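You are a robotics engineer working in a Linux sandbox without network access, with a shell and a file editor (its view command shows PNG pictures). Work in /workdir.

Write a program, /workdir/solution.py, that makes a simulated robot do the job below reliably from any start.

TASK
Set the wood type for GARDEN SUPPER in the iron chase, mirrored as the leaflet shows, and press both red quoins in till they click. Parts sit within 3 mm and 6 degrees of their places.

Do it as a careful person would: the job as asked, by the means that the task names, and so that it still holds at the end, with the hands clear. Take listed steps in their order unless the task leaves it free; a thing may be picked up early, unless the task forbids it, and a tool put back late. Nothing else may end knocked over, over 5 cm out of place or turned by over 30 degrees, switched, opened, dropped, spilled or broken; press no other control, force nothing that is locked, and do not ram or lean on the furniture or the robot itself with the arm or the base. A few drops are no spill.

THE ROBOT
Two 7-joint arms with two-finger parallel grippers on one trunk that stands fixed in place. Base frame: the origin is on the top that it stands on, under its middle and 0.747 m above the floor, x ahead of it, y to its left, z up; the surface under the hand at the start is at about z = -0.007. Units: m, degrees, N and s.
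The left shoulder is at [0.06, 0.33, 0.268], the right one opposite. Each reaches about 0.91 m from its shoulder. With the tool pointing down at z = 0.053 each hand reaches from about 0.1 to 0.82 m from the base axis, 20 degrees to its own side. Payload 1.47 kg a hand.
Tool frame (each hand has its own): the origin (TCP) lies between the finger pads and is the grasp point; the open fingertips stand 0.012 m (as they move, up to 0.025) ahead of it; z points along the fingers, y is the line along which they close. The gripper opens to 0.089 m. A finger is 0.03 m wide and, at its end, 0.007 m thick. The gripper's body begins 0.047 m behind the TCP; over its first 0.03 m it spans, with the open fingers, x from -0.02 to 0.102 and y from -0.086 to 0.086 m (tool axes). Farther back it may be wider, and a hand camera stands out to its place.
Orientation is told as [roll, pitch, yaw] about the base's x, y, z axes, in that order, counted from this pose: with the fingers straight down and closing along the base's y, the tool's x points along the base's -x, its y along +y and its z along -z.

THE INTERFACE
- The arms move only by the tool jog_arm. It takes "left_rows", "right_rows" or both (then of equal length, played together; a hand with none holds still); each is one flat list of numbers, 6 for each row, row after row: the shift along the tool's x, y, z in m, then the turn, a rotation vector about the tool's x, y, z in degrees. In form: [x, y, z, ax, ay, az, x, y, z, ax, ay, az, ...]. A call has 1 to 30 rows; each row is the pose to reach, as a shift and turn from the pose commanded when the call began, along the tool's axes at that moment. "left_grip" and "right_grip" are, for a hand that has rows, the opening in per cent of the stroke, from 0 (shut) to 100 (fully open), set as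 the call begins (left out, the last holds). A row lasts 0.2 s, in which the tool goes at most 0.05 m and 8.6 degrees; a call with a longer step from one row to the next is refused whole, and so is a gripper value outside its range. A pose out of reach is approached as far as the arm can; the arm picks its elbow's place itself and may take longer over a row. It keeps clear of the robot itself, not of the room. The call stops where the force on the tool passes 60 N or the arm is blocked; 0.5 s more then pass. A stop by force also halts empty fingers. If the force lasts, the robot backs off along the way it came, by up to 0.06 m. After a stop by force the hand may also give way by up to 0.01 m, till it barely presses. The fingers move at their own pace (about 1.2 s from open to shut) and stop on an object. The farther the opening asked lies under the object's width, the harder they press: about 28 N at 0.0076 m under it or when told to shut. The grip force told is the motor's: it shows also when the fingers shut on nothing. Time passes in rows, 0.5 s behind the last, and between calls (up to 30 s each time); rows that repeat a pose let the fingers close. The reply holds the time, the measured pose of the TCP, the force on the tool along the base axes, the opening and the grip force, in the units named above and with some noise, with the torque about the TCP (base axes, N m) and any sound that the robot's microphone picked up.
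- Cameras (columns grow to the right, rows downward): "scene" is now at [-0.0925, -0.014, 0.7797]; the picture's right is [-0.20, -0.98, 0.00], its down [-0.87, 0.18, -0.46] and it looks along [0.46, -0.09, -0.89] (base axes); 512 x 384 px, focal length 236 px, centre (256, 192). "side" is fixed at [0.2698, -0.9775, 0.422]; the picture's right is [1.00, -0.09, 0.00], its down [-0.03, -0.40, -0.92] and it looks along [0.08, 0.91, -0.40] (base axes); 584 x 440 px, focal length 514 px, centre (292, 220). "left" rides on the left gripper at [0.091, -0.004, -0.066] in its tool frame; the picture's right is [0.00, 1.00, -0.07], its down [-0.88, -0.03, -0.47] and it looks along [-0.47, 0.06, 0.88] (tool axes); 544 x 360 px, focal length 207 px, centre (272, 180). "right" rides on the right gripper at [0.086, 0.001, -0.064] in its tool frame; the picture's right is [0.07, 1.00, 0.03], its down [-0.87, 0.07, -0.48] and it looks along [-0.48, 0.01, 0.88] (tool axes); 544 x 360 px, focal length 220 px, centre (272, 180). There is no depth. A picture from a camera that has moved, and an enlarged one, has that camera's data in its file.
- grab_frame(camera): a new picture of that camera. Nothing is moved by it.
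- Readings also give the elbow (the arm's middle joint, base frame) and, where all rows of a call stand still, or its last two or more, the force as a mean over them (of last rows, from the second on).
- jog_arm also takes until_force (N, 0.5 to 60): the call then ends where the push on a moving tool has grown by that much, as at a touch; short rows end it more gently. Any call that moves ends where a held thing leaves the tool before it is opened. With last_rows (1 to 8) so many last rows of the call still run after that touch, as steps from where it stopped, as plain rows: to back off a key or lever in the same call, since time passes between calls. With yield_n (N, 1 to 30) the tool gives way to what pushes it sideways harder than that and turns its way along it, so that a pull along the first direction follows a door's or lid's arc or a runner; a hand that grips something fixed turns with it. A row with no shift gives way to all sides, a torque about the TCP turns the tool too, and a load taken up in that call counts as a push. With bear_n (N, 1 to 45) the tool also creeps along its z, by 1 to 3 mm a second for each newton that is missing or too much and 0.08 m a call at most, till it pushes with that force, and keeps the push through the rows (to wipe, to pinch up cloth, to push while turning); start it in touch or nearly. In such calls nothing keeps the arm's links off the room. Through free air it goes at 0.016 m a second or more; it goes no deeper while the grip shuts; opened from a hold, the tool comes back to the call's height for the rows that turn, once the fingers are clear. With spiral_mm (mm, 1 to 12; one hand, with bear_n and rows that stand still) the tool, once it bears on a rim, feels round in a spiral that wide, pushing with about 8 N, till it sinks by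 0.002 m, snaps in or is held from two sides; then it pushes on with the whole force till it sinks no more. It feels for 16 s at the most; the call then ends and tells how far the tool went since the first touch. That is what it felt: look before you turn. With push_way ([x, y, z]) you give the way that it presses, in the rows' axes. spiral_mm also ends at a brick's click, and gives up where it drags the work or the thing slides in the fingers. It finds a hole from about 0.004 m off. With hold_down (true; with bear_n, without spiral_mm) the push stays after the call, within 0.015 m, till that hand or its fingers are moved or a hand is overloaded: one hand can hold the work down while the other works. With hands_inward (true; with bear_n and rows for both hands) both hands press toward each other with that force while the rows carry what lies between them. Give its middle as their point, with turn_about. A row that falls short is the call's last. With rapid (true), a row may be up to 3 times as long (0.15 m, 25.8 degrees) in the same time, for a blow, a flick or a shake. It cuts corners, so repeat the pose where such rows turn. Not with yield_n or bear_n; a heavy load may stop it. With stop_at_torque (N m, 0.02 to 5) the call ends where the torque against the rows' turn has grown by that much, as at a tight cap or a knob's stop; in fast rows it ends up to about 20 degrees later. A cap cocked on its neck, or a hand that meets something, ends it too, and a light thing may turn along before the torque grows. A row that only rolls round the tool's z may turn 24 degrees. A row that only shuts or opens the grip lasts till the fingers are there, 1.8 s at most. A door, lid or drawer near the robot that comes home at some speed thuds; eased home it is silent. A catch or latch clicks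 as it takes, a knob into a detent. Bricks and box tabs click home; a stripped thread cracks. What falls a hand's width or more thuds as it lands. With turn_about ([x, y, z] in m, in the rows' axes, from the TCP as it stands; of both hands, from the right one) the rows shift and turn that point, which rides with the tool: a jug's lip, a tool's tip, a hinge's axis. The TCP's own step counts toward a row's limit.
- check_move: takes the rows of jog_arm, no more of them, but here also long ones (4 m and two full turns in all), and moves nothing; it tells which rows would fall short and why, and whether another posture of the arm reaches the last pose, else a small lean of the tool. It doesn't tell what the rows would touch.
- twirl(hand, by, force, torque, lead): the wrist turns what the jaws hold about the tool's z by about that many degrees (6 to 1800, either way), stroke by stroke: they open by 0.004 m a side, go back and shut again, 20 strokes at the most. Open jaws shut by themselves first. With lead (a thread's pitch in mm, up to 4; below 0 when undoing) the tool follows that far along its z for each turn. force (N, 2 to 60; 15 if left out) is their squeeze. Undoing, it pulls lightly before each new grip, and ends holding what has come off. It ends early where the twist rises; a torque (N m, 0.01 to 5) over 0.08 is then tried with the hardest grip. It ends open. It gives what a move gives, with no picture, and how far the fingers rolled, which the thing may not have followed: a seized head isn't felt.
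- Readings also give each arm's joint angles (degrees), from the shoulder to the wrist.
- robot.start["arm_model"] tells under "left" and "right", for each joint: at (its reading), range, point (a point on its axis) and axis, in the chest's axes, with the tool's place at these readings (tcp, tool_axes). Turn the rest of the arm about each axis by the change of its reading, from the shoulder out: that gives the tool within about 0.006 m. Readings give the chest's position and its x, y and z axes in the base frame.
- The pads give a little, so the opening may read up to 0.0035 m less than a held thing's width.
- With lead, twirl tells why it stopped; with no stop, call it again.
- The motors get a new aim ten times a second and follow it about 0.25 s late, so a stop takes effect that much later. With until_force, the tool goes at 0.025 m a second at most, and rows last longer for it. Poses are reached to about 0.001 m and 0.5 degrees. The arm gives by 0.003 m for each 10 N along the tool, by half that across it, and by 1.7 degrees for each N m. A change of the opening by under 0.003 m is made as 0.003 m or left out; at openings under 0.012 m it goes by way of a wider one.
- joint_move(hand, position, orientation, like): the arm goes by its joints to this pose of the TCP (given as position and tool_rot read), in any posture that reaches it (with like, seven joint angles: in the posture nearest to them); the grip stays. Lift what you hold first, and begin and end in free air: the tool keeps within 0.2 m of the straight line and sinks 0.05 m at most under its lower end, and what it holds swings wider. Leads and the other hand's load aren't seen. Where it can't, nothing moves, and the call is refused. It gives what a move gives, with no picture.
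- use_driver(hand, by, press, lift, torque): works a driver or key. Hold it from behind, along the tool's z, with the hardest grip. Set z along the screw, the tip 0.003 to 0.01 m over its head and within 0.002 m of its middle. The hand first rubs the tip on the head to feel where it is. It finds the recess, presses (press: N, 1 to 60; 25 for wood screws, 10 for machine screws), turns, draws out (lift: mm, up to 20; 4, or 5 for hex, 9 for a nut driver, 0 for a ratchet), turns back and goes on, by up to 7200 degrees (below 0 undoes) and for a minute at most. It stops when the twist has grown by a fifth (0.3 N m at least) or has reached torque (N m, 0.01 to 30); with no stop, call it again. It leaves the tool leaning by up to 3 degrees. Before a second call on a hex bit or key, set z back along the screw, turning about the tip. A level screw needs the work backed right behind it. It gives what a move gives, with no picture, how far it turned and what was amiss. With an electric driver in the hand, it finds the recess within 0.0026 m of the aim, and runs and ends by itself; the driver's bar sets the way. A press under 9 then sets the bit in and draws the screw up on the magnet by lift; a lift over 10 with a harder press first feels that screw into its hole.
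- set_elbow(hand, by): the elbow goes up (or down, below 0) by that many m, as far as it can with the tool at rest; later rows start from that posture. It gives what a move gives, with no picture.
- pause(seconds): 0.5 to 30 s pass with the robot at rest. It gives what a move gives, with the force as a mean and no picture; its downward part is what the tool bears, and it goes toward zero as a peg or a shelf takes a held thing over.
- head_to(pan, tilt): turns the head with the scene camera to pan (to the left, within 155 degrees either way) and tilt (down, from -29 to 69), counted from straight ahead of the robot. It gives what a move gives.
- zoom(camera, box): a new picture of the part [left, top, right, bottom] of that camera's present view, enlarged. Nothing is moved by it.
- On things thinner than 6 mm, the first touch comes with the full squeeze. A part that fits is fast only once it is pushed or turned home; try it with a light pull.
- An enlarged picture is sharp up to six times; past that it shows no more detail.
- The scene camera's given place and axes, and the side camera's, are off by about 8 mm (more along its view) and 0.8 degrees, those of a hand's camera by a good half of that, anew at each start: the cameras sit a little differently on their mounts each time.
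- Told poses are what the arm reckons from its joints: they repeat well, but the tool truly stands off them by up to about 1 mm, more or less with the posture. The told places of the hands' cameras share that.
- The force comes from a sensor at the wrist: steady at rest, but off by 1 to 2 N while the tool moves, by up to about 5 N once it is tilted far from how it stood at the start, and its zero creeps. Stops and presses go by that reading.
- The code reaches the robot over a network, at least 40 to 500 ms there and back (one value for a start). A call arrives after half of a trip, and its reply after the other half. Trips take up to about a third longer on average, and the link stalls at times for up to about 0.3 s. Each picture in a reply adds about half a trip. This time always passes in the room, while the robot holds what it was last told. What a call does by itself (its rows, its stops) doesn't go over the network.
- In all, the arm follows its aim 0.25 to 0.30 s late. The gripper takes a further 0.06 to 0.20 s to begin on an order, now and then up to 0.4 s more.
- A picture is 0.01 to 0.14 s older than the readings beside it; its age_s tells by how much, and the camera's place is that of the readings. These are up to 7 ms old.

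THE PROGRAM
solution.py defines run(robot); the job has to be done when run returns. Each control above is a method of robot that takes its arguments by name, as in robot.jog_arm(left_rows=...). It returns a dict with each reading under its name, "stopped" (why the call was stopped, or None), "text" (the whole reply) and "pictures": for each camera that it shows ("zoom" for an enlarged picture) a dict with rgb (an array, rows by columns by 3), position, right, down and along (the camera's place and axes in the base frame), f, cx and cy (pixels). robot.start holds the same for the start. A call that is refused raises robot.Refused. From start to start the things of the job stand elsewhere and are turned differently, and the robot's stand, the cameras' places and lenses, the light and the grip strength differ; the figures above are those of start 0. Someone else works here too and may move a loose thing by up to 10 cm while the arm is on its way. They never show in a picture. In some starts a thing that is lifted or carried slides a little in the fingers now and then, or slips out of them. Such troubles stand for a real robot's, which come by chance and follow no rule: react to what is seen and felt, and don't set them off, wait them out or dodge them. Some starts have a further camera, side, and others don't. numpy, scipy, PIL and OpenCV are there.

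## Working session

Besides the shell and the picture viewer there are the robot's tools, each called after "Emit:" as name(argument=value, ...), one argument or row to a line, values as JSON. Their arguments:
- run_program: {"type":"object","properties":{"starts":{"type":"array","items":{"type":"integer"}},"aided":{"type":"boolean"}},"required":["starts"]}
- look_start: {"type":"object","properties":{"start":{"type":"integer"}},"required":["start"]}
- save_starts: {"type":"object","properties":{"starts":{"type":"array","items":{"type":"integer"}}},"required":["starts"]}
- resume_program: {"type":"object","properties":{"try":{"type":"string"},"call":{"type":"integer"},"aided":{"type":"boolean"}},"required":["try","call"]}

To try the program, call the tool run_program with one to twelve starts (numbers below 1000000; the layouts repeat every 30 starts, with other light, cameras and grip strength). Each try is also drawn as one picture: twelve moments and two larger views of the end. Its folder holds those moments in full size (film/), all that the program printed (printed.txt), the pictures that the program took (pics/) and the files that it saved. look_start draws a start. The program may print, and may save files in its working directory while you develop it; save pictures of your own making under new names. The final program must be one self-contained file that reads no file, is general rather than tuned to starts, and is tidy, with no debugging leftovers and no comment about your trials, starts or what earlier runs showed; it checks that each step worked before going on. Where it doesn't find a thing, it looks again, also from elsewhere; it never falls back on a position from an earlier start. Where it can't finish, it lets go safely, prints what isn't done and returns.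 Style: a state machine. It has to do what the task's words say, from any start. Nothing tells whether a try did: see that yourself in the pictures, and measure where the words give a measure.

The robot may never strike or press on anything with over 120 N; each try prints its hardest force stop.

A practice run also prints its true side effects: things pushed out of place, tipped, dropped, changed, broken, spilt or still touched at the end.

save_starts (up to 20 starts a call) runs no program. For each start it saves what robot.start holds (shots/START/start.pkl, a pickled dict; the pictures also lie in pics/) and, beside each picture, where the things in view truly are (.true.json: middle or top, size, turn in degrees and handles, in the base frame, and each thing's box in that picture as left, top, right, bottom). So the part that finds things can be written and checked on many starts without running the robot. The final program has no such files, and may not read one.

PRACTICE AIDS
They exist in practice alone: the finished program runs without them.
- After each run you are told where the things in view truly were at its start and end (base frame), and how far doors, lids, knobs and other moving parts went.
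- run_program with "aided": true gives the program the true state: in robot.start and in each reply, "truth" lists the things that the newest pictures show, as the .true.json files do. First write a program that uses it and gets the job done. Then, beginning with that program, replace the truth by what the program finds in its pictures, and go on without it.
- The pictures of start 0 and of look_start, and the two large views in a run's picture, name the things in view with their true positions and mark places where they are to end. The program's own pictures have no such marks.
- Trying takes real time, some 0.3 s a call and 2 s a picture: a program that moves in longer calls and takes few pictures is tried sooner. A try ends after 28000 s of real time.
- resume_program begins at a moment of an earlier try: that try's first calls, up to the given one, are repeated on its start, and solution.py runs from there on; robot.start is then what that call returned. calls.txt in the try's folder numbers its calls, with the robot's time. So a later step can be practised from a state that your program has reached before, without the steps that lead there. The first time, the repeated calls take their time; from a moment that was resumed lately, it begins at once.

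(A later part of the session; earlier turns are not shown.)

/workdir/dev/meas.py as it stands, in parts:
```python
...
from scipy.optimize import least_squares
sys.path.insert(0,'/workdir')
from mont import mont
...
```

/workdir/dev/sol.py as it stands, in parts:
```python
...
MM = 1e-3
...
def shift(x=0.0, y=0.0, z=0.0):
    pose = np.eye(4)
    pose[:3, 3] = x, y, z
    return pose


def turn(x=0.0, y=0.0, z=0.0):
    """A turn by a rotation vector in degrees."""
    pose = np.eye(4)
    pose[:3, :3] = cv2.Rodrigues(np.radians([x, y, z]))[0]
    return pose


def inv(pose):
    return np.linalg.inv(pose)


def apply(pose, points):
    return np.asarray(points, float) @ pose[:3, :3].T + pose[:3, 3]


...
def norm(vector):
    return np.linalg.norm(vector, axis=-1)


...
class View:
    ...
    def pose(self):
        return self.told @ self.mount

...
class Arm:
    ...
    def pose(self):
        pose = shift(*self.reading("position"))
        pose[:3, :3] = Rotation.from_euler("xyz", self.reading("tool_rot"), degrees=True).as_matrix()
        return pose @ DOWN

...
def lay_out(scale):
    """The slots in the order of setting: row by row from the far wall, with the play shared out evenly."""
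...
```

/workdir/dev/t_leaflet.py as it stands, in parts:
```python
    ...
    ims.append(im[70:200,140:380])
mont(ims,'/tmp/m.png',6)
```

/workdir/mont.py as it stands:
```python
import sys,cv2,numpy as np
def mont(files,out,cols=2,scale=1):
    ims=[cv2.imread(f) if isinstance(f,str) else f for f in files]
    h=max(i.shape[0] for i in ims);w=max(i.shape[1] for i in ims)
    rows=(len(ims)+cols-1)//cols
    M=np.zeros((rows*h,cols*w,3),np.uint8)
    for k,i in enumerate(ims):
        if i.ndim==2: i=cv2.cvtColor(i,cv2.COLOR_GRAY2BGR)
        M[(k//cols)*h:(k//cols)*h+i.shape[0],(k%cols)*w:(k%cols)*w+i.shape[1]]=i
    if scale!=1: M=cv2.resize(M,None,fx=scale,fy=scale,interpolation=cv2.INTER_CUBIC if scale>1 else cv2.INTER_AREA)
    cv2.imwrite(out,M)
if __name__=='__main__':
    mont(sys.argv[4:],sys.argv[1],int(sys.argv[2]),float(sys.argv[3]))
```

Emit:
run_program(
  starts=[143,148,174,175,176,177,179,180,181,182,183,184],
  aided=false,
)

```text
start 143: the program ran to its end; ended at 1373 s after 688 calls; force stops 0; side effects: none; picture: runs/057_start143/film.png
truly, at the start (base frame, m): iron chase middle [0.327, -0.055, 0.001], turned -91.0 degrees; letter g block middle [0.436, 0.187, 0.009], turned 91.0 degrees; letter a block middle [0.416, 0.255, 0.009], turned -17.0 degrees; letter r block middle [0.404, 0.341, 0.009], turned -36.0 degrees; letter d block middle [0.475, 0.04, 0.003], turned 13.0 degrees; letter e block middle [0.141, -0.087, 0.003], turned 180.0 degrees; letter n block middle [0.264, -0.171, 0.003], turned -123.0 degrees; spacing strip middle [0.368, -0.331, 0.003], turned 89.0 degrees; leaf block middle [0.408, 0.066, 0.003], turned -101.0 degrees; daisy block middle [0.42, -0.174, 0.003], turned -9.0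 degrees; leaf block middle [0.557, 0.29, 0.009], turned 79.0 degrees; spacing strip middle [0.476, -0.281, 0.003], turned 34.0 degrees; letter s block middle [0.539, 0.217, 0.009], turned 165.0 degrees; letter u block middle [0.527, -0.032, 0.003], turned 30.0 degrees; letter p block middle [0.478, -0.148, 0.003], turned -105.0 degrees; letter p block middle [0.282, 0.083, 0.003], turned 160.0 degrees
truly, at the end (base frame, m): iron chase middle [0.327, -0.055, 0.001], turned -91.0 degrees; letter g block middle [0.384, -0.114, 0.012], turned -91.0 degrees; letter a block middle [0.384, -0.089, 0.012], turned -91.0 degrees; letter r block middle [0.306, 0.006, 0.012], turned -91.0 degrees; letter d block middle [0.385, -0.04, 0.012], turned -91.0 degrees; letter e block middle [0.385, -0.018, 0.012], turned -91.0 degrees; letter n block middle [0.385, 0.004, 0.012], turned -91.0 degrees; spacing strip middle [0.328, -0.055, 0.006], turned -91.0 degrees; leaf block middle [0.345, -0.011, 0.012], turned -91.0 degrees; daisy block middle [0.345, -0.054, 0.012], turned -91.0 degrees; leaf block middle [0.344, -0.098, 0.012], turned 89.0 degrees; spacing strip middle [0.283, -0.053, 0.006], turned -91.0 degrees; letter s block middle [0.305, -0.115, 0.012], turned -91.0 degrees; letter u block middle [0.305, -0.089, 0.012], turned -91.0 degrees; letter p block middle [0.305, -0.038, 0.012], turned -91.0 degrees; letter p block middle [0.305, -0.063, 0.012], turned -91.0 degrees
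Done: the type is set and both quoins have clicked.

start 148: the program ran to its end; ended at 1501 s after 795 calls; force stops 0; side effects: none; picture: runs/057_start148/film.png
truly, at the start (base frame, m): iron chase middle [0.321, -0.006, 0.005], turned -91.0 degrees; letter g block middle [0.381, 0.297, 0.014], turned 130.0 degrees; letter a block middle [0.195, -0.147, 0.008], turned -21.0 degrees; letter r block middle [0.149, 0.093, 0.008], turned -97.0 degrees; letter d block middle [0.084, 0.222, 0.008], turned -108.0 degrees; letter e block middle [0.255, -0.397, 0.014], turned -113.0 degrees; letter n block middle [0.458, -0.049, 0.008], turned -53.0 degrees; spacing strip middle [0.381, -0.265, 0.008], turned -173.0 degrees; leaf block middle [0.465, -0.116, 0.008], turned 70.0 degrees; daisy block middle [0.289, 0.131, 0.008], turned 96.0 degrees; leaf block middle [0.495, 0.074, 0.008], turned 139.0 degrees; spacing strip middle [0.309, -0.432, 0.006], turned -158.0 degrees; letter s block middle [0.246, 0.308, 0.014], turned 26.0 degrees; letter u block middle [0.146, 0.03, 0.008], turned -119.0 degrees; letter p block middle [0.528, -0.105, 0.008], turned -178.0 degrees; letter p block middle [0.361, 0.246, 0.014], turned 115.0 degrees
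truly, at the end (base frame, m): iron chase middle [0.321, -0.005, 0.005], turned -91.0 degrees; letter g block middle [0.378, -0.066, 0.017], turned -91.0 degrees; letter a block middle [0.378, -0.04, 0.017], turned -91.0 degrees; letter r block middle [0.379, -0.016, 0.017], turned -91.0 degrees; letter d block middle [0.379, 0.008, 0.017], turned -91.0 degrees; letter e block middle [0.299, 0.034, 0.017], turned -91.0 degrees; letter n block middle [0.38, 0.054, 0.017], turned -91.0 degrees; spacing strip middle [0.321, -0.006, 0.011], turned 89.0 degrees; leaf block middle [0.34, 0.039, 0.017], turned -91.0 degrees; daisy block middle [0.339, -0.005, 0.017], turned -91.0 degrees; leaf block middle [0.338, -0.049, 0.017], turned 89.0 degrees; spacing strip middle [0.276, -0.004, 0.011], turned 89.0 degrees; letter s block middle [0.297, -0.067, 0.017], turned -91.0 degrees; letter u block middle [0.298, -0.04, 0.017], turned -91.0 degrees; letter p block middle [0.299, 0.011, 0.017], turned -91.0 degrees; letter p block middle [0.298, -0.014, 0.017], turned -91.0 degrees
Done: the type is set and both quoins have clicked.

start 174: the program ran to its end; ended at 1852 s after 864 calls; force stops 0; side effects: none; picture: runs/057_start174/film.png
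truly, at the start (base frame, m): iron chase middle [0.261, 0.006, 0.001], turned -90.0 degrees; letter g block middle [0.209, 0.402, 0.009], turned 90.0 degrees; letter a block middle [0.354, 0.263, 0.009], turned -73.0 degrees; letter r block middle [0.474, 0.222, 0.009], turned -44.0 degrees; letter d block middle [0.19, -0.33, 0.009], turned 68.0 degrees; letter e block middle [0.337, -0.359, 0.009], turned -78.0 degrees; letter n block middle [0.246, 0.14, 0.004], turned -22.0 degrees; spacing strip middle [0.32, -0.242, 0.003], turned 82.0 degrees; leaf block middle [0.329, 0.162, 0.009], turned 101.0 degrees; daisy block middle [0.419, -0.015, 0.004], turned 74.0 degrees; leaf block middle [0.449, 0.07, 0.004], turned 71.0 degrees; spacing strip middle [0.409, -0.301, 0.003], turned -79.0 degrees; letter s block middle [0.368, 0.346, 0.009], turned 118.0 degrees; letter u block middle [0.102, -0.022, 0.004], turned -162.0 degrees; letter p block middle [0.496, 0.295, 0.009], turned 174.0 degrees; letter p block middle [0.034, 0.172, 0.004], turned -121.0 degrees
truly, at the end (base frame, m): iron chase middle [0.262, 0.006, 0.001], turned -90.0 degrees; letter g block middle [0.32, -0.052, 0.013], turned -90.0 degrees; letter a block middle [0.319, -0.027, 0.013], turned -90.0 degrees; letter r block middle [0.239, 0.067, 0.013], turned -90.0 degrees; letter d block middle [0.319, 0.022, 0.013], turned -90.0 degrees; letter e block middle [0.319, 0.044, 0.013], turned -90.0 degrees; letter n block middle [0.319, 0.067, 0.013], turned -90.0 degrees; spacing strip middle [0.262, 0.006, 0.007], turned -90.0 degrees; leaf block middle [0.279, 0.051, 0.013], turned 90.0 degrees; daisy block middle [0.279, 0.007, 0.013], turned -90.0 degrees; leaf block middle [0.279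, -0.036, 0.013], turned -90.0 degrees; spacing strip middle [0.297, 0.007, 0.007], turned 90.0 degrees; letter s block middle [0.239, -0.055, 0.013], turned -90.0 degrees; letter u block middle [0.239, -0.029, 0.013], turned -90.0 degrees; letter p block middle [0.239, 0.023, 0.013], turned -90.0 degrees; letter p block middle [0.239, -0.003, 0.013], turned -90.0 degrees
Done: the type is set and both quoins have clicked.

start 175: the program ran to its end; ended at 1628 s after 791 calls; force stops 0; side effects: none; picture: runs/057_start175/film.png
truly, at the start (base frame, m): iron chase middle [0.295, -0.136, 0.003], turned -97.0 degrees; letter g block middle [0.477, -0.043, 0.012], turned -38.0 degrees; letter a block middle [0.445, -0.251, 0.005], turned -168.0 degrees; letter r block middle [0.238, 0.056, 0.012], turned 180.0 degrees; letter d block middle [0.518, -0.003, 0.012], turned 27.0 degrees; letter e block middle [0.502, -0.242, 0.005], turned -125.0 degrees; letter n block middle [0.085, -0.161, 0.005], turned 172.0 degrees; spacing strip middle [0.351, -0.417, 0.006], turned 82.0 degrees; leaf block middle [0.175, -0.543, 0.012], turned 125.0 degrees; daisy block middle [0.409, 0.071, 0.012], turned 113.0 degrees; leaf block middle [0.42, 0.151, 0.012], turned 98.0 degrees; spacing strip middle [0.342, -0.274, 0.0], turned 173.0 degrees; letter s block middle [0.417, -0.469, 0.012], turned 50.0 degrees; letter u block middle [0.287, -0.388, 0.012], turned -15.0 degrees; letter p block middle [0.537, 0.15, 0.012], turned 175.0 degrees; letter p block middle [0.244, 0.155, 0.012], turned -142.0 degrees
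truly, at the end (base frame, m): iron chase middle [0.299, -0.131, 0.003], turned -96.0 degrees; letter g block middle [0.347, -0.194, 0.014], turned -96.0 degrees; letter a block middle [0.349, -0.169, 0.014], turned -96.0 degrees; letter r block middle [0.282, -0.071, 0.014], turned -96.0 degrees; letter d block middle [0.354, -0.122, 0.014], turned -96.0 degrees; letter e block middle [0.28, -0.092, 0.014], turned -96.0 degrees; letter n block middle [0.358, -0.079, 0.014], turned -95.0 degrees; spacing strip middle [0.331, -0.135, 0.009], turned -96.0 degrees; leaf block middle [0.31, -0.175, 0.014], turned 84.0 degrees; daisy block middle [0.314, -0.132, 0.014], turned -96.0 degrees; leaf block middle [0.319, -0.09, 0.014], turned 84.0 degrees; spacing strip middle [0.298, -0.131, 0.009], turned -96.0 degrees; letter s block middle [0.27, -0.187, 0.014], turned -96.0 degrees; letter u block middle [0.273, -0.162, 0.014], turned -96.0 degrees; letter p block middle [0.278, -0.114, 0.014], turned -96.0 degrees; letter p block middle [0.275, -0.137, 0.014], turned -96.0 degrees
Done: the type is set and both quoins have clicked.

start 176: the program ran to its end; ended at 1406 s after 727 calls; force stops 0; side effects: none; picture: runs/057_start176/film.png
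truly, at the start (base frame, m): iron chase middle [0.322, 0.029, 0.003], turned -87.0 degrees; letter g block middle [0.261, 0.395, 0.012], turned 168.0 degrees; letter a block middle [0.355, 0.381, 0.012], turned -86.0 degrees; letter r block middle [0.292, -0.179, 0.012], turned 179.0 degrees; letter d block middle [0.446, 0.395, 0.012], turned 18.0 degrees; letter e block middle [0.388, -0.346, 0.012], turned 22.0 degrees; letter n block middle [0.357, 0.266, 0.012], turned -91.0 degrees; spacing strip middle [0.358, -0.214, 0.006], turned 63.0 degrees; leaf block middle [0.247, 0.268, 0.012], turned -2.0 degrees; daisy block middle [0.186, -0.049, 0.005], turned -171.0 degrees; leaf block middle [0.467, 0.096, 0.005], turned -103.0 degrees; spacing strip middle [0.435, -0.216, 0.006], turned 85.0 degrees; letter s block middle [0.404, 0.213, 0.012], turned 119.0 degrees; letter u block middle [0.478, -0.015, 0.005], turned 137.0 degrees; letter p block middle [0.503, -0.065, 0.005], turned -79.0 degrees; letter p block middle [0.165, 0.112, 0.005], turned 83.0 degrees
truly, at the end (base frame, m): iron chase middle [0.322, 0.029, 0.003], turned -87.0 degrees; letter g block middle [0.383, -0.027, 0.015], turned -87.0 degrees; letter a block middle [0.382, -0.001, 0.015], turned -87.0 degrees; letter r block middle [0.297, 0.09, 0.015], turned -87.0 degrees; letter d block middle [0.379, 0.048, 0.015], turned -87.0 degrees; letter e block middle [0.378, 0.07, 0.015], turned -87.0 degrees; letter n block middle [0.377, 0.093, 0.015], turned -87.0 degrees; spacing strip middle [0.358, 0.032, 0.009], turned -87.0 degrees; leaf block middle [0.342, -0.013, 0.015], turned -87.0 degrees; daisy block middle [0.34, 0.031, 0.015], turned -87.0 degrees; leaf block middle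 [0.338, 0.075, 0.015], turned -87.0 degrees; spacing strip middle [0.277, 0.028, 0.009], turned -87.0 degrees; letter s block middle [0.303, -0.033, 0.015], turned -87.0 degrees; letter u block middle [0.302, -0.007, 0.015], turned -87.0 degrees; letter p block middle [0.3, 0.019, 0.015], turned -87.0 degrees; letter p block middle [0.299, 0.045, 0.015], turned -87.0 degrees
Done: the type is set and both quoins have clicked.

start 177: the program ran to its end; ended at 1365 s after 809 calls; force stops 0; side effects: none; picture: runs/057_start177/film.png
truly, at the start (base frame, m): iron chase middle [0.274, -0.101, 0.006], turned -98.0 degrees; letter g block middle [0.356, 0.206, 0.014], turned 94.0 degrees; letter a block middle [0.237, -0.229, 0.008], turned 38.0 degrees; letter r block middle [0.423, 0.104, 0.014], turned -33.0 degrees; letter d block middle [0.496, 0.186, 0.014], turned 13.0 degrees; letter e block middle [0.352, -0.482, 0.014], turned -64.0 degrees; letter n block middle [0.099, 0.254, 0.008], turned 134.0 degrees; spacing strip middle [0.313, -0.348, 0.009], turned 87.0 degrees; leaf block middle [0.417, -0.005, 0.008], turned 103.0 degrees; daisy block middle [0.149, -0.19, 0.008], turned 77.0 degrees; leaf block middle [0.281, -0.476, 0.014], turned 46.0 degrees; spacing strip middle [0.44, -0.151, 0.003], turned 113.0 degrees; letter s block middle [0.297, 0.197, 0.014], turned 143.0 degrees; letter u block middle [0.262, 0.111, 0.014], turned 90.0 degrees; letter p block middle [0.172, -0.244, 0.008], turned -99.0 degrees; letter p block middle [0.125, 0.007, 0.008], turned -128.0 degrees
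truly, at the end (base frame, m): iron chase middle [0.274, -0.101, 0.006], turned -98.0 degrees; letter g block middle [0.318, -0.161, 0.017], turned -98.0 degrees; letter a block middle [0.322, -0.138, 0.017], turned -98.0 degrees; letter r block middle [0.325, -0.116, 0.017], turned -98.0 degrees; letter d block middle [0.328, -0.094, 0.017], turned -98.0 degrees; letter e block middle [0.258, -0.063, 0.017], turned -98.0 degrees; letter n block middle [0.334, -0.053, 0.017], turned -98.0 degrees; spacing strip middle [0.274, -0.1, 0.011], turned -98.0 degrees; leaf block middle [0.284, -0.142, 0.017], turned -98.0 degrees; daisy block middle [0.29, -0.102, 0.017], turned 82.0 degrees; leaf block middle [0.295, -0.063, 0.017], turned 82.0 degrees; spacing strip middle [0.233, -0.095, 0.011], turned -98.0 degrees; letter s block middle [0.246, -0.153, 0.017], turned -98.0 degrees; letter u block middle [0.249, -0.129, 0.017], turned -98.0 degrees; letter p block middle [0.252, -0.106, 0.017], turned -98.0 degrees; letter p block middle [0.256, -0.083, 0.017], turned -98.0 degrees
Done: the type is set and both quoins have clicked.

start 179: the program ran to its end; ended at 1399 s after 793 calls; force stops 0; side effects: none; picture: runs/057_start179/film.png
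truly, at the start (base frame, m): iron chase middle [0.328, -0.159, 0.002], turned -73.0 degrees; letter g block middle [0.489, 0.042, 0.011], turned -121.0 degrees; letter a block middle [0.219, -0.479, 0.008], turned 22.0 degrees; letter r block middle [0.161, 0.139, 0.011], turned 10.0 degrees; letter d block middle [0.359, 0.096, 0.011], turned -113.0 degrees; letter e block middle [0.417, -0.596, 0.004], turned -22.0 degrees; letter n block middle [0.336, 0.132, 0.011], turned 139.0 degrees; spacing strip middle [0.393, -0.394, 0.005], turned 66.0 degrees; leaf block middle [0.245, -0.416, 0.011], turned -100.0 degrees; daisy block middle [0.186, -0.272, 0.004], turned -14.0 degrees; leaf block middle [0.156, -0.016, 0.009], turned 7.0 degrees; spacing strip middle [0.45, -0.049, 0.003], turned -128.0 degrees; letter s block middle [0.158, 0.189, 0.011], turned -126.0 degrees; letter u block middle [0.486, -0.244, 0.004], turned 30.0 degrees; letter p block middle [0.448, -0.48, 0.011], turned -92.0 degrees; letter p block middle [0.218, 0.073, 0.011], turned 104.0 degrees
truly, at the end (base frame, m): iron chase middle [0.328, -0.159, 0.002], turned -72.0 degrees; letter g block middle [0.394, -0.194, 0.013], turned -72.0 degrees; letter a block middle [0.387, -0.172, 0.013], turned -72.0 degrees; letter r block middle [0.292, -0.113, 0.013], turned -72.0 degrees; letter d block middle [0.374, -0.13, 0.013], turned -72.0 degrees; letter e block middle [0.298, -0.132, 0.013], turned -72.0 degrees; letter n block middle [0.361, -0.091, 0.013], turned -72.0 degrees; spacing strip middle [0.358, -0.15, 0.007], turned -72.0 degrees; leaf block middle [0.355, -0.192, 0.013], turned -72.0 degrees; daisy block middle [0.343, -0.153, 0.013], turned 108.0 degrees; leaf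 block middle [0.331, -0.116, 0.013], turned 108.0 degrees; spacing strip middle [0.289, -0.171, 0.007], turned 108.0 degrees; letter s block middle [0.325, -0.218, 0.013], turned -72.0 degrees; letter u block middle [0.318, -0.196, 0.013], turned -72.0 degrees; letter p block middle [0.304, -0.151, 0.013], turned -72.0 degrees; letter p block middle [0.311, -0.173, 0.013], turned -72.0 degrees
Done: the type is set and both quoins have clicked.

start 180: the program ran to its end; ended at 1877 s after 948 calls; force stops 0; side effects: none; picture: runs/057_start180/film.png
truly, at the start (base frame, m): iron chase middle [0.337, -0.085, 0.003], turned -89.0 degrees; letter g block middle [0.144, -0.077, 0.005], turned -43.0 degrees; letter a block middle [0.493, -0.171, 0.005], turned 142.0 degrees; letter r block middle [0.255, 0.049, 0.005], turned -20.0 degrees; letter d block middle [0.414, -0.443, 0.011], turned -99.0 degrees; letter e block middle [0.394, 0.234, 0.011], turned 82.0 degrees; letter n block middle [0.193, -0.163, 0.005], turned -107.0 degrees; spacing strip middle [0.354, -0.338, 0.005], turned 129.0 degrees; leaf block middle [0.493, -0.039, 0.005], turned 1.0 degrees; daisy block middle [0.167, -0.215, 0.005], turned 157.0 degrees; leaf block middle [0.331, 0.324, 0.011], turned -38.0 degrees; spacing strip middle [0.314, -0.389, 0.005], turned 142.0 degrees; letter s block middle [0.474, 0.081, 0.011], turned -146.0 degrees; letter u block middle [0.11, 0.08, 0.005], turned -3.0 degrees; letter p block middle [0.527, -0.383, 0.008], turned -85.0 degrees; letter p block middle [0.394, 0.177, 0.011], turned 101.0 degrees
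truly, at the end (base frame, m): iron chase middle [0.337, -0.085, 0.003], turned -89.0 degrees; letter g block middle [0.396, -0.144, 0.015], turned -89.0 degrees; letter a block middle [0.396, -0.118, 0.015], turned -89.0 degrees; letter r block middle [0.396, -0.093, 0.015], turned -89.0 degrees; letter d block middle [0.395, -0.069, 0.015], turned -89.0 degrees; letter e block middle [0.314, -0.045, 0.015], turned -89.0 degrees; letter n block middle [0.395, -0.023, 0.015], turned -89.0 degrees; spacing strip middle [0.337, -0.085, 0.009], turned -89.0 degrees; leaf block middle [0.354, -0.039, 0.015], turned -89.0 degrees; daisy block middle [0.355, -0.084, 0.015], turned 91.0 degrees; leaf block middle [0.355, -0.128, 0.015], turned 91.0 degrees; spacing strip middle [0.373, -0.084, 0.009], turned -89.0 degrees; letter s block middle [0.315, -0.147, 0.015], turned -89.0 degrees; letter u block middle [0.314, -0.121, 0.015], turned -89.0 degrees; letter p block middle [0.314, -0.094, 0.015], turned -89.0 degrees; letter p block middle [0.314, -0.068, 0.015], turned -89.0 degrees
Done: the type is set and both quoins have clicked.

start 181: the program ran to its end; ended at 1195 s after 689 calls; force stops 0; side effects: none; picture: runs/057_start181/film.png
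truly, at the start (base frame, m): iron chase middle [0.348, -0.013, 0.003], turned -84.0 degrees; letter g block middle [0.492, 0.105, 0.005], turned -162.0 degrees; letter a block middle [0.4, 0.225, 0.011], turned -30.0 degrees; letter r block middle [0.19, 0.233, 0.008], turned 64.0 degrees; letter d block middle [0.492, 0.05, 0.005], turned -68.0 degrees; letter e block middle [0.396, -0.154, 0.011], turned 104.0 degrees; letter n block middle [0.204, -0.081, 0.005], turned 131.0 degrees; spacing strip middle [0.384, -0.253, 0.005], turned 41.0 degrees; leaf block middle [0.363, 0.119, 0.005], turned 97.0 degrees; daisy block middle [0.455, -0.286, 0.011], turned -155.0 degrees; leaf block middle [0.263, 0.183, 0.011], turned -54.0 degrees; spacing strip middle [0.473, -0.089, 0.003], turned -95.0 degrees; letter s block middle [0.374, 0.327, 0.011], turned 116.0 degrees; letter u block middle [0.498, 0.233, 0.011], turned -160.0 degrees; letter p block middle [0.256, -0.296, 0.011], turned 176.0 degrees; letter p block middle [0.486, 0.368, 0.011], turned -49.0 degrees
truly, at the end (base frame, m): iron chase middle [0.348, -0.013, 0.003], turned -84.0 degrees; letter g block middle [0.414, -0.068, 0.015], turned -84.0 degrees; letter a block middle [0.411, -0.041, 0.015], turned -84.0 degrees; letter r block middle [0.409, -0.016, 0.015], turned -84.0 degrees; letter d block middle [0.406, 0.009, 0.015], turned -84.0 degrees; letter e block middle [0.321, 0.024, 0.015], turned -84.0 degrees; letter n block middle [0.401, 0.055, 0.015], turned -84.0 degrees; spacing strip middle [0.348, -0.013, 0.009], turned -84.0 degrees; leaf block middle [0.361, 0.034, 0.015], turned -84.0 degrees; daisy block middle [0.366, -0.011, 0.015], turned 96.0 degrees; leaf block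 middle [0.371, -0.056, 0.015], turned 96.0 degrees; spacing strip middle [0.384, -0.01, 0.009], turned -84.0 degrees; letter s block middle [0.332, -0.079, 0.015], turned -84.0 degrees; letter u block middle [0.329, -0.052, 0.015], turned -84.0 degrees; letter p block middle [0.323, 0.001, 0.015], turned -84.0 degrees; letter p block middle [0.326, -0.025, 0.015], turned -84.0 degrees
Done: the type is set and both quoins have clicked.

start 182: the program ran to its end; ended at 1301 s after 744 calls; force stops 0; side effects: none; picture: runs/057_start182/film.png
truly, at the start (base frame, m): iron chase middle [0.372, -0.066, 0.009], turned -85.0 degrees; letter g block middle [0.515, -0.069, 0.011], turned 27.0 degrees; letter a block middle [0.234, -0.126, 0.011], turned 31.0 degrees; letter r block middle [0.333, 0.305, 0.018], turned -83.0 degrees; letter d block middle [0.211, 0.088, 0.011], turned -117.0 degrees; letter e block middle [0.319, -0.485, 0.014], turned 144.0 degrees; letter n block middle [0.428, 0.246, 0.018], turned -42.0 degrees; spacing strip middle [0.367, -0.303, 0.012], turned 84.0 degrees; leaf block middle [0.46, -0.317, 0.018], turned 80.0 degrees; daisy block middle [0.092, -0.255, 0.011], turned -14.0 degrees; leaf block middle [0.132, 0.082, 0.011], turned 59.0 degrees; spacing strip middle [0.143, -0.157, 0.005], turned 66.0 degrees; letter s block middle [0.318, 0.204, 0.018], turned -79.0 degrees; letter u block middle [0.105, 0.241, 0.011], turned -165.0 degrees; letter p block middle [0.521, -0.302, 0.014], turned 176.0 degrees; letter p block middle [0.444, 0.174, 0.018], turned 56.0 degrees
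truly, at the end (base frame, m): iron chase middle [0.372, -0.066, 0.009], turned -85.0 degrees; letter g block middle [0.435, -0.12, 0.021], turned -85.0 degrees; letter a block middle [0.433, -0.095, 0.021], turned -85.0 degrees; letter r block middle [0.431, -0.07, 0.021], turned -85.0 degrees; letter d block middle [0.429, -0.045, 0.021], turned -85.0 degrees; letter e block middle [0.346, -0.028, 0.021], turned -85.0 degrees; letter n block middle [0.425, 0.0, 0.021], turned -85.0 degrees; spacing strip middle [0.326, -0.07, 0.015], turned -85.0 degrees; leaf block middle [0.394, -0.108, 0.021], turned 95.0 degrees; daisy block middle [0.39, -0.063, 0.021], turned 95.0 degrees; leaf block middle [0.386, -0.019, 0.021], turned 95.0 degrees; spacing strip middle [0.407, -0.063, 0.015], turned -85.0 degrees; letter s block middle [0.355, -0.13, 0.021], turned -85.0 degrees; letter u block middle [0.352, -0.103, 0.021], turned -85.0 degrees; letter p block middle [0.35, -0.077, 0.021], turned -85.0 degrees; letter p block middle [0.348, -0.051, 0.021], turned -85.0 degrees
Done: the type is set and both quoins have clicked.

start 183: the program ran to its end; ended at 1671 s after 911 calls; force stops 0; side effects: none; picture: runs/057_start183/film.png
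truly, at the start (base frame, m): iron chase middle [0.297, 0.003, 0.007], turned -87.0 degrees; letter g block middle [0.362, 0.391, 0.015], turned -176.0 degrees; letter a block middle [0.233, 0.279, 0.015], turned 119.0 degrees; letter r block middle [0.428, 0.292, 0.015], turned 53.0 degrees; letter d block middle [0.365, 0.319, 0.015], turned 175.0 degrees; letter e block middle [0.179, -0.075, 0.009], turned -99.0 degrees; letter n block middle [0.168, 0.055, 0.009], turned -164.0 degrees; spacing strip middle [0.355, -0.234, 0.01], turned -126.0 degrees; leaf block middle [0.484, -0.197, 0.015], turned 103.0 degrees; daisy block middle [0.469, 0.023, 0.009], turned 97.0 degrees; leaf block middle [0.326, 0.122, 0.009], turned 165.0 degrees; spacing strip middle [0.237, -0.152, 0.01], turned -43.0 degrees; letter s block middle [0.362, 0.255, 0.015], turned -132.0 degrees; letter u block middle [0.115, 0.053, 0.009], turned -161.0 degrees; letter p block middle [0.216, -0.219, 0.015], turned 91.0 degrees; letter p block middle [0.433, 0.106, 0.009], turned 76.0 degrees
truly, at the end (base frame, m): iron chase middle [0.297, 0.003, 0.007], turned -87.0 degrees; letter g block middle [0.353, -0.048, 0.017], turned -87.0 degrees; letter a block middle [0.352, -0.024, 0.017], turned -87.0 degrees; letter r block middle [0.351, -0.002, 0.017], turned -87.0 degrees; letter d block middle [0.349, 0.02, 0.017], turned -87.0 degrees; letter e block middle [0.274, 0.038, 0.017], turned -87.0 degrees; letter n block middle [0.347, 0.062, 0.017], turned -87.0 degrees; spacing strip middle [0.329, 0.006, 0.012], turned 93.0 degrees; leaf block middle [0.316, -0.035, 0.017], turned 93.0 degrees; daisy block middle [0.313, 0.005, 0.017], turned -87.0 degrees; leaf block middle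 [0.311, 0.046, 0.017], turned -87.0 degrees; spacing strip middle [0.255, 0.001, 0.012], turned 94.0 degrees; letter s block middle [0.28, -0.055, 0.017], turned -87.0 degrees; letter u block middle [0.278, -0.03, 0.017], turned -87.0 degrees; letter p block middle [0.277, -0.006, 0.017], turned -87.0 degrees; letter p block middle [0.275, 0.017, 0.017], turned -87.0 degrees
Done: the type is set and both quoins have clicked.

start 184: the program ran to its end; ended at 1492 s after 810 calls; force stops 0; side effects: none; picture: runs/057_start184/film.png
truly, at the start (base frame, m): iron chase middle [0.31, -0.004, 0.0], turned -88.0 degrees; letter g block middle [0.306, 0.237, 0.007], turned -59.0 degrees; letter a block middle [0.135, -0.064, 0.002], turned -12.0 degrees; letter r block middle [0.175, 0.344, 0.007], turned 59.0 degrees; letter d block middle [0.337, 0.118, 0.002], turned 96.0 degrees; letter e block middle [0.245, -0.304, 0.007], turned 128.0 degrees; letter n block middle [0.224, 0.147, 0.002], turned 144.0 degrees; spacing strip middle [0.297, -0.245, 0.002], turned -55.0 degrees; leaf block middle [0.292, 0.437, 0.007], turned -83.0 degrees; daisy block middle [0.475, -0.024, 0.002], turned -168.0 degrees; leaf block middle [0.392, 0.407, 0.007], turned 61.0 degrees; spacing strip middle [0.386, -0.331, 0.002], turned -94.0 degrees; letter s block middle [0.357, 0.257, 0.007], turned 139.0 degrees; letter u block middle [0.068, 0.202, 0.002], turned -107.0 degrees; letter p block middle [0.343, 0.349, 0.007], turned -91.0 degrees; letter p block middle [0.197, 0.402, 0.007], turned -11.0 degrees
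truly, at the end (base frame, m): iron chase middle [0.31, -0.004, 0.0], turned -88.0 degrees; letter g block middle [0.368, -0.059, 0.011], turned -88.0 degrees; letter a block middle [0.367, -0.035, 0.011], turned -88.0 degrees; letter r block middle [0.287, 0.054, 0.011], turned -88.0 degrees; letter d block middle [0.366, 0.012, 0.011], turned -88.0 degrees; letter e block middle [0.365, 0.034, 0.011], turned -88.0 degrees; letter n block middle [0.364, 0.056, 0.011], turned -88.0 degrees; spacing strip middle [0.344, -0.003, 0.005], turned 92.0 degrees; leaf block middle [0.326, 0.04, 0.011], turned -88.0 degrees; daisy block middle [0.327, -0.003, 0.011], turned -88.0 degrees; leaf block middle [0.329, -0.045, 0.011], turned 92.0 degrees; spacing strip middle [0.311, -0.004, 0.005], turned 92.0 degrees; letter s block middle [0.291, -0.065, 0.011], turned -88.0 degrees; letter u block middle [0.29, -0.039, 0.011], turned -88.0 degrees; letter p block middle [0.288, 0.011, 0.011], turned -88.0 degrees; letter p block middle [0.289, -0.014, 0.011], turned -88.0 degrees
Done: the type is set and both quoins have clicked.
```

```bash
cd /workdir && cat > dev/endcheck.py <<'EOF'
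import sys, numpy as np
sys.path.insert(0, '/workdir/dev')
from sol import *
K = ['G','A','R','D','E','N','strip','leaf','daisy','leaf','strip','S','U','P','P']
D = {
143: (327,-55,-91, "384 -114 384 -89 306 6 385 -40 385 -18 385 4 328 -55 345 -11 345 -54 344 -98 283 -53 305 -115 305 -89 305 -38 305 -63"),
148: (321,-5,-91, "378 -66 378 -40 379 -16 379 8 299 34 380 54 321 -6 340 39 339 -5 338 -49 276 -4 297 -67 298 -40 299 11 298 -14"),
174: (262,6,-90, "320 -52 319 -27 239 67 319 22 319 44 319 67 262 6 279 51 279 7 279 -36 297 7 239 -55 239 -29 239 23 239 -3"),
175: (299,-131,-96, "347 -194 349 -169 282 -71 354 -122 280 -92 358 -79 331 -135 310 -175 314 -132 319 -90 298 -131 270 -187 273 -162 278 -114 275 -137"),
176: (322,29,-87, "383 -27 382 -1 297 90 379 48 378 70 377 93 358 32 342 -13 340 31 338 75 277 28 303 -33 302 -7 300 19 299 45"),
177: (274,-101,-98, "318 -161 322 -138 325 -116 328 -94 258 -63 334 -53 274 -100 284 -142 290 -102 295 -63 233 -95 246 -153 249 -129 252 -106 256 -83"),
179: (328,-159,-72, "394 -194 387 -172 292 -113 374 -130 298 -132 361 -91 358 -150 355 -192 343 -153 331 -116 289 -171 325 -218 318 -196 304 -151 311 -173"),
180: (337,-85,-89, "396 -144 396 -118 396 -93 395 -69 314 -45 395 -23 337 -85 354 -39 355 -84 355 -128 373 -84 315 -147 314 -121 314 -94 314 -68"),
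181: (348,-13,-84, "414 -68 411 -41 409 -16 406 9 321 24 401 55 348 -13 361 34 366 -11 371 -56 384 -10 332 -79 329 -52 323 1 326 -25"),
182: (372,-66,-85, "435 -120 433 -95 431 -70 429 -45 346 -28 425 0 326 -70 394 -108 390 -63 386 -19 407 -63 355 -130 352 -103 350 -77 348 -51"),
183: (297,3,-87, "353 -48 352 -24 351 -2 349 20 274 38 347 62 329 6 316 -35 313 5 311 46 255 1 280 -55 278 -30 277 -6 275 17"),
184: (310,-4,-88, "368 -59 367 -35 287 54 366 12 365 34 364 56 344 -3 326 40 327 -3 329 -45 311 -4 291 -65 290 -39 288 11 289 -14"),
}
for s, (x, y, yaw, t) in D.items():
    p = np.array(t.split(), float).reshape(-1, 2) * MM
    loc = apply(inv(shift(x * MM, y * MM) @ turn(z=yaw)), np.c_[p, 0 * p[:, 0]])[:, :2]
    res = []
    for sc in np.arange(.9, 1.08, .005):
        sl = lay_out(float(sc))
        e = np.array([min(norm(q - a.pose[:2, 3]) for a in sl if a.kind == k) for k, q in zip(K, loc)]) / MM
        res.append(((e ** 2).mean(), sc, e.max(), K[e.argmax()]))
    _, sc, m, k = min(res); print(s, 'size %.3f worst %.1f mm (%s)' % (sc, m, k))
EOF
python3 dev/endcheck.py; python3 - <<'EOF'
import sys, glob, cv2, numpy as np
sys.path.insert(0, '/workdir')
from mont import mont
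ims = []
for d in sorted(glob.glob('/workdir/runs/057_*')):
    fs = sorted(glob.glob(d + '/pics/*_zoom.png'), key=lambda f: int(f.split('/')[-1].split('_')[0]))
    im = cv2.imread(fs[-1]); s = min(420 / im.shape[1], 340 / im.shape[0]); im = cv2.resize(im, None, fx=s, fy=s, interpolation=cv2.INTER_AREA)
    im = (255 * (im / 255.) ** .7).astype(np.uint8); cv2.putText(im, d[-3:], (3, 16), 0, .6, (0, 255, 255), 2); ims.append(im)
mont(ims, '/tmp/m.png', 4)
EOF
cmp solution.py runs/057_start143/solution.py && echo "solution.py is the one that ran"
```

```text
143 size 1.015 worst 2.5 mm (S)
148 size 1.025 worst 1.5 mm (S)
174 size 1.020 worst 2.1 mm (G)
175 size 0.975 worst 1.5 mm (N)
176 size 1.030 worst 2.4 mm (P)
177 size 0.930 worst 1.8 mm (P)
179 size 0.925 worst 1.6 mm (P)
180 size 1.040 worst 2.3 mm (P)
181 size 1.060 worst 1.8 mm (S)
182 size 1.035 worst 2.0 mm (P)
183 size 0.945 worst 2.3 mm (A)
184 size 0.995 worst 2.1 mm (S)
solution.py is the one that ran
```

View /tmp/m.png

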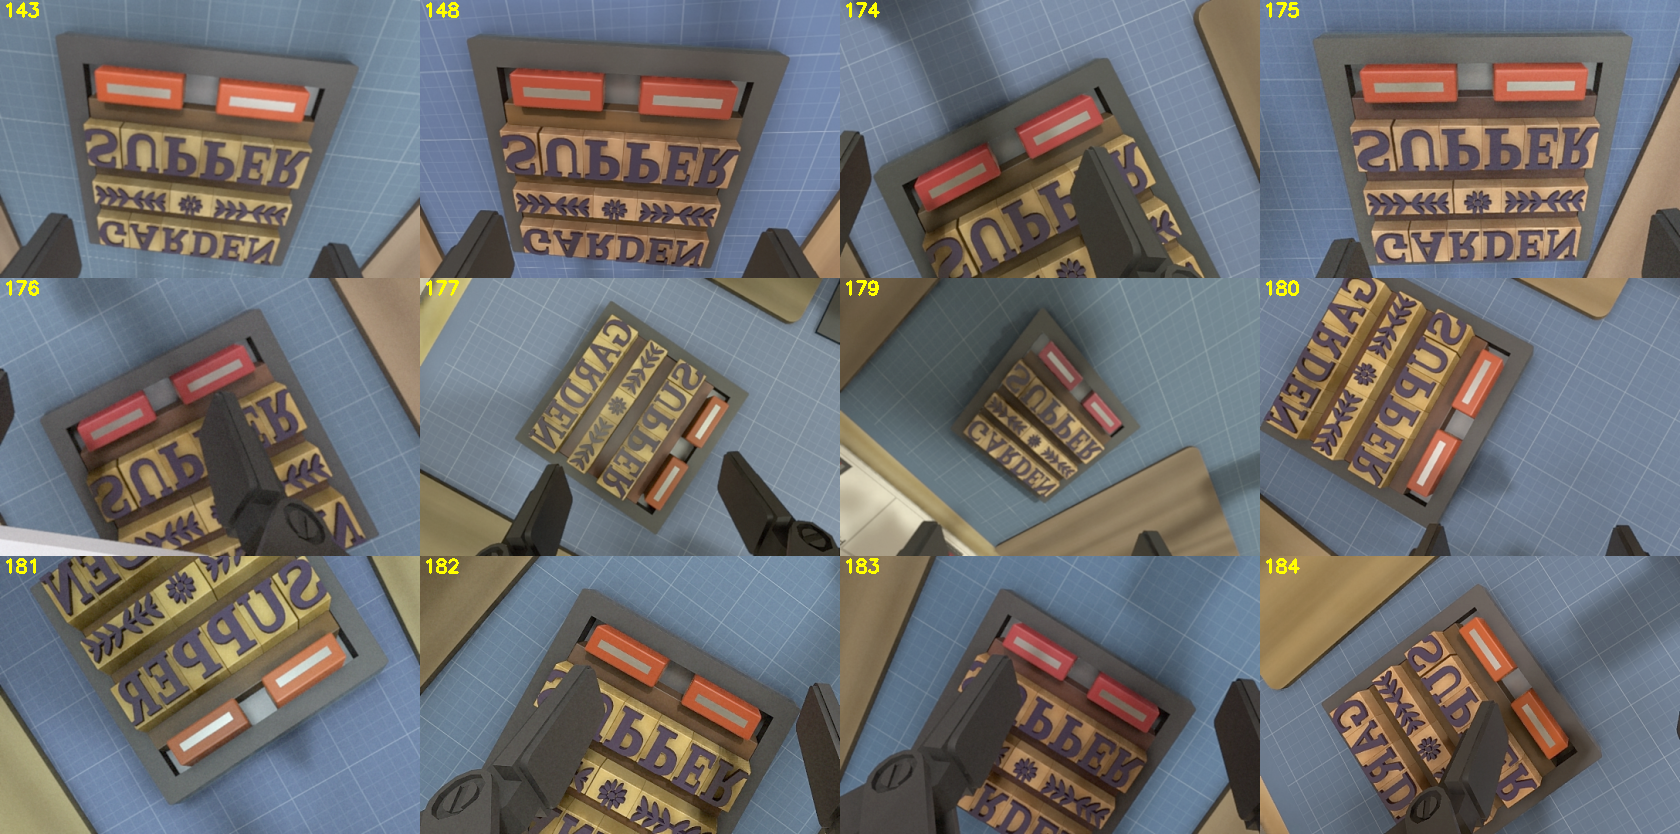

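View /workdir/runs/057_start180/film.png

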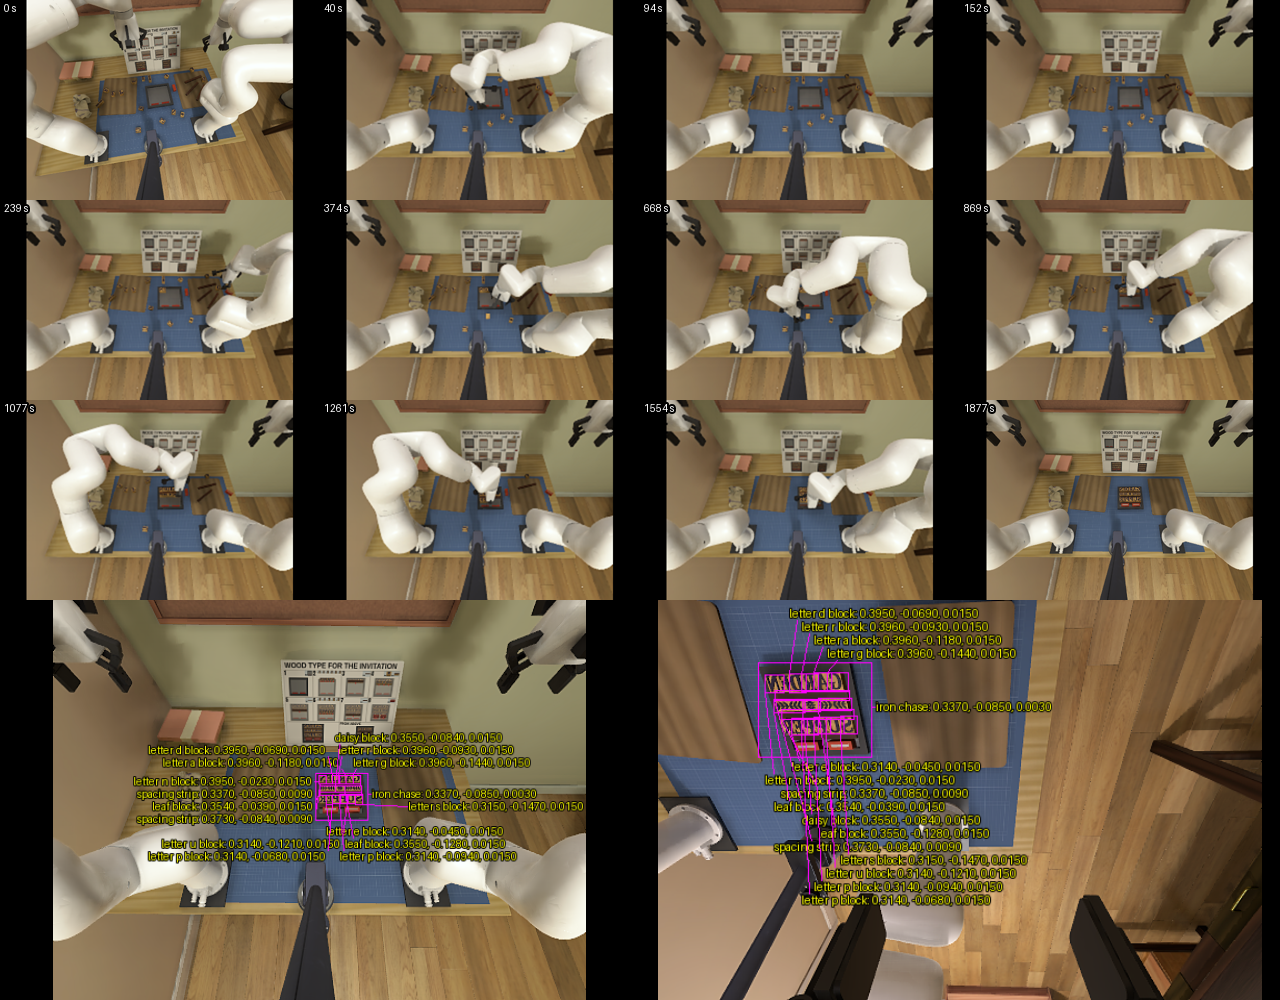

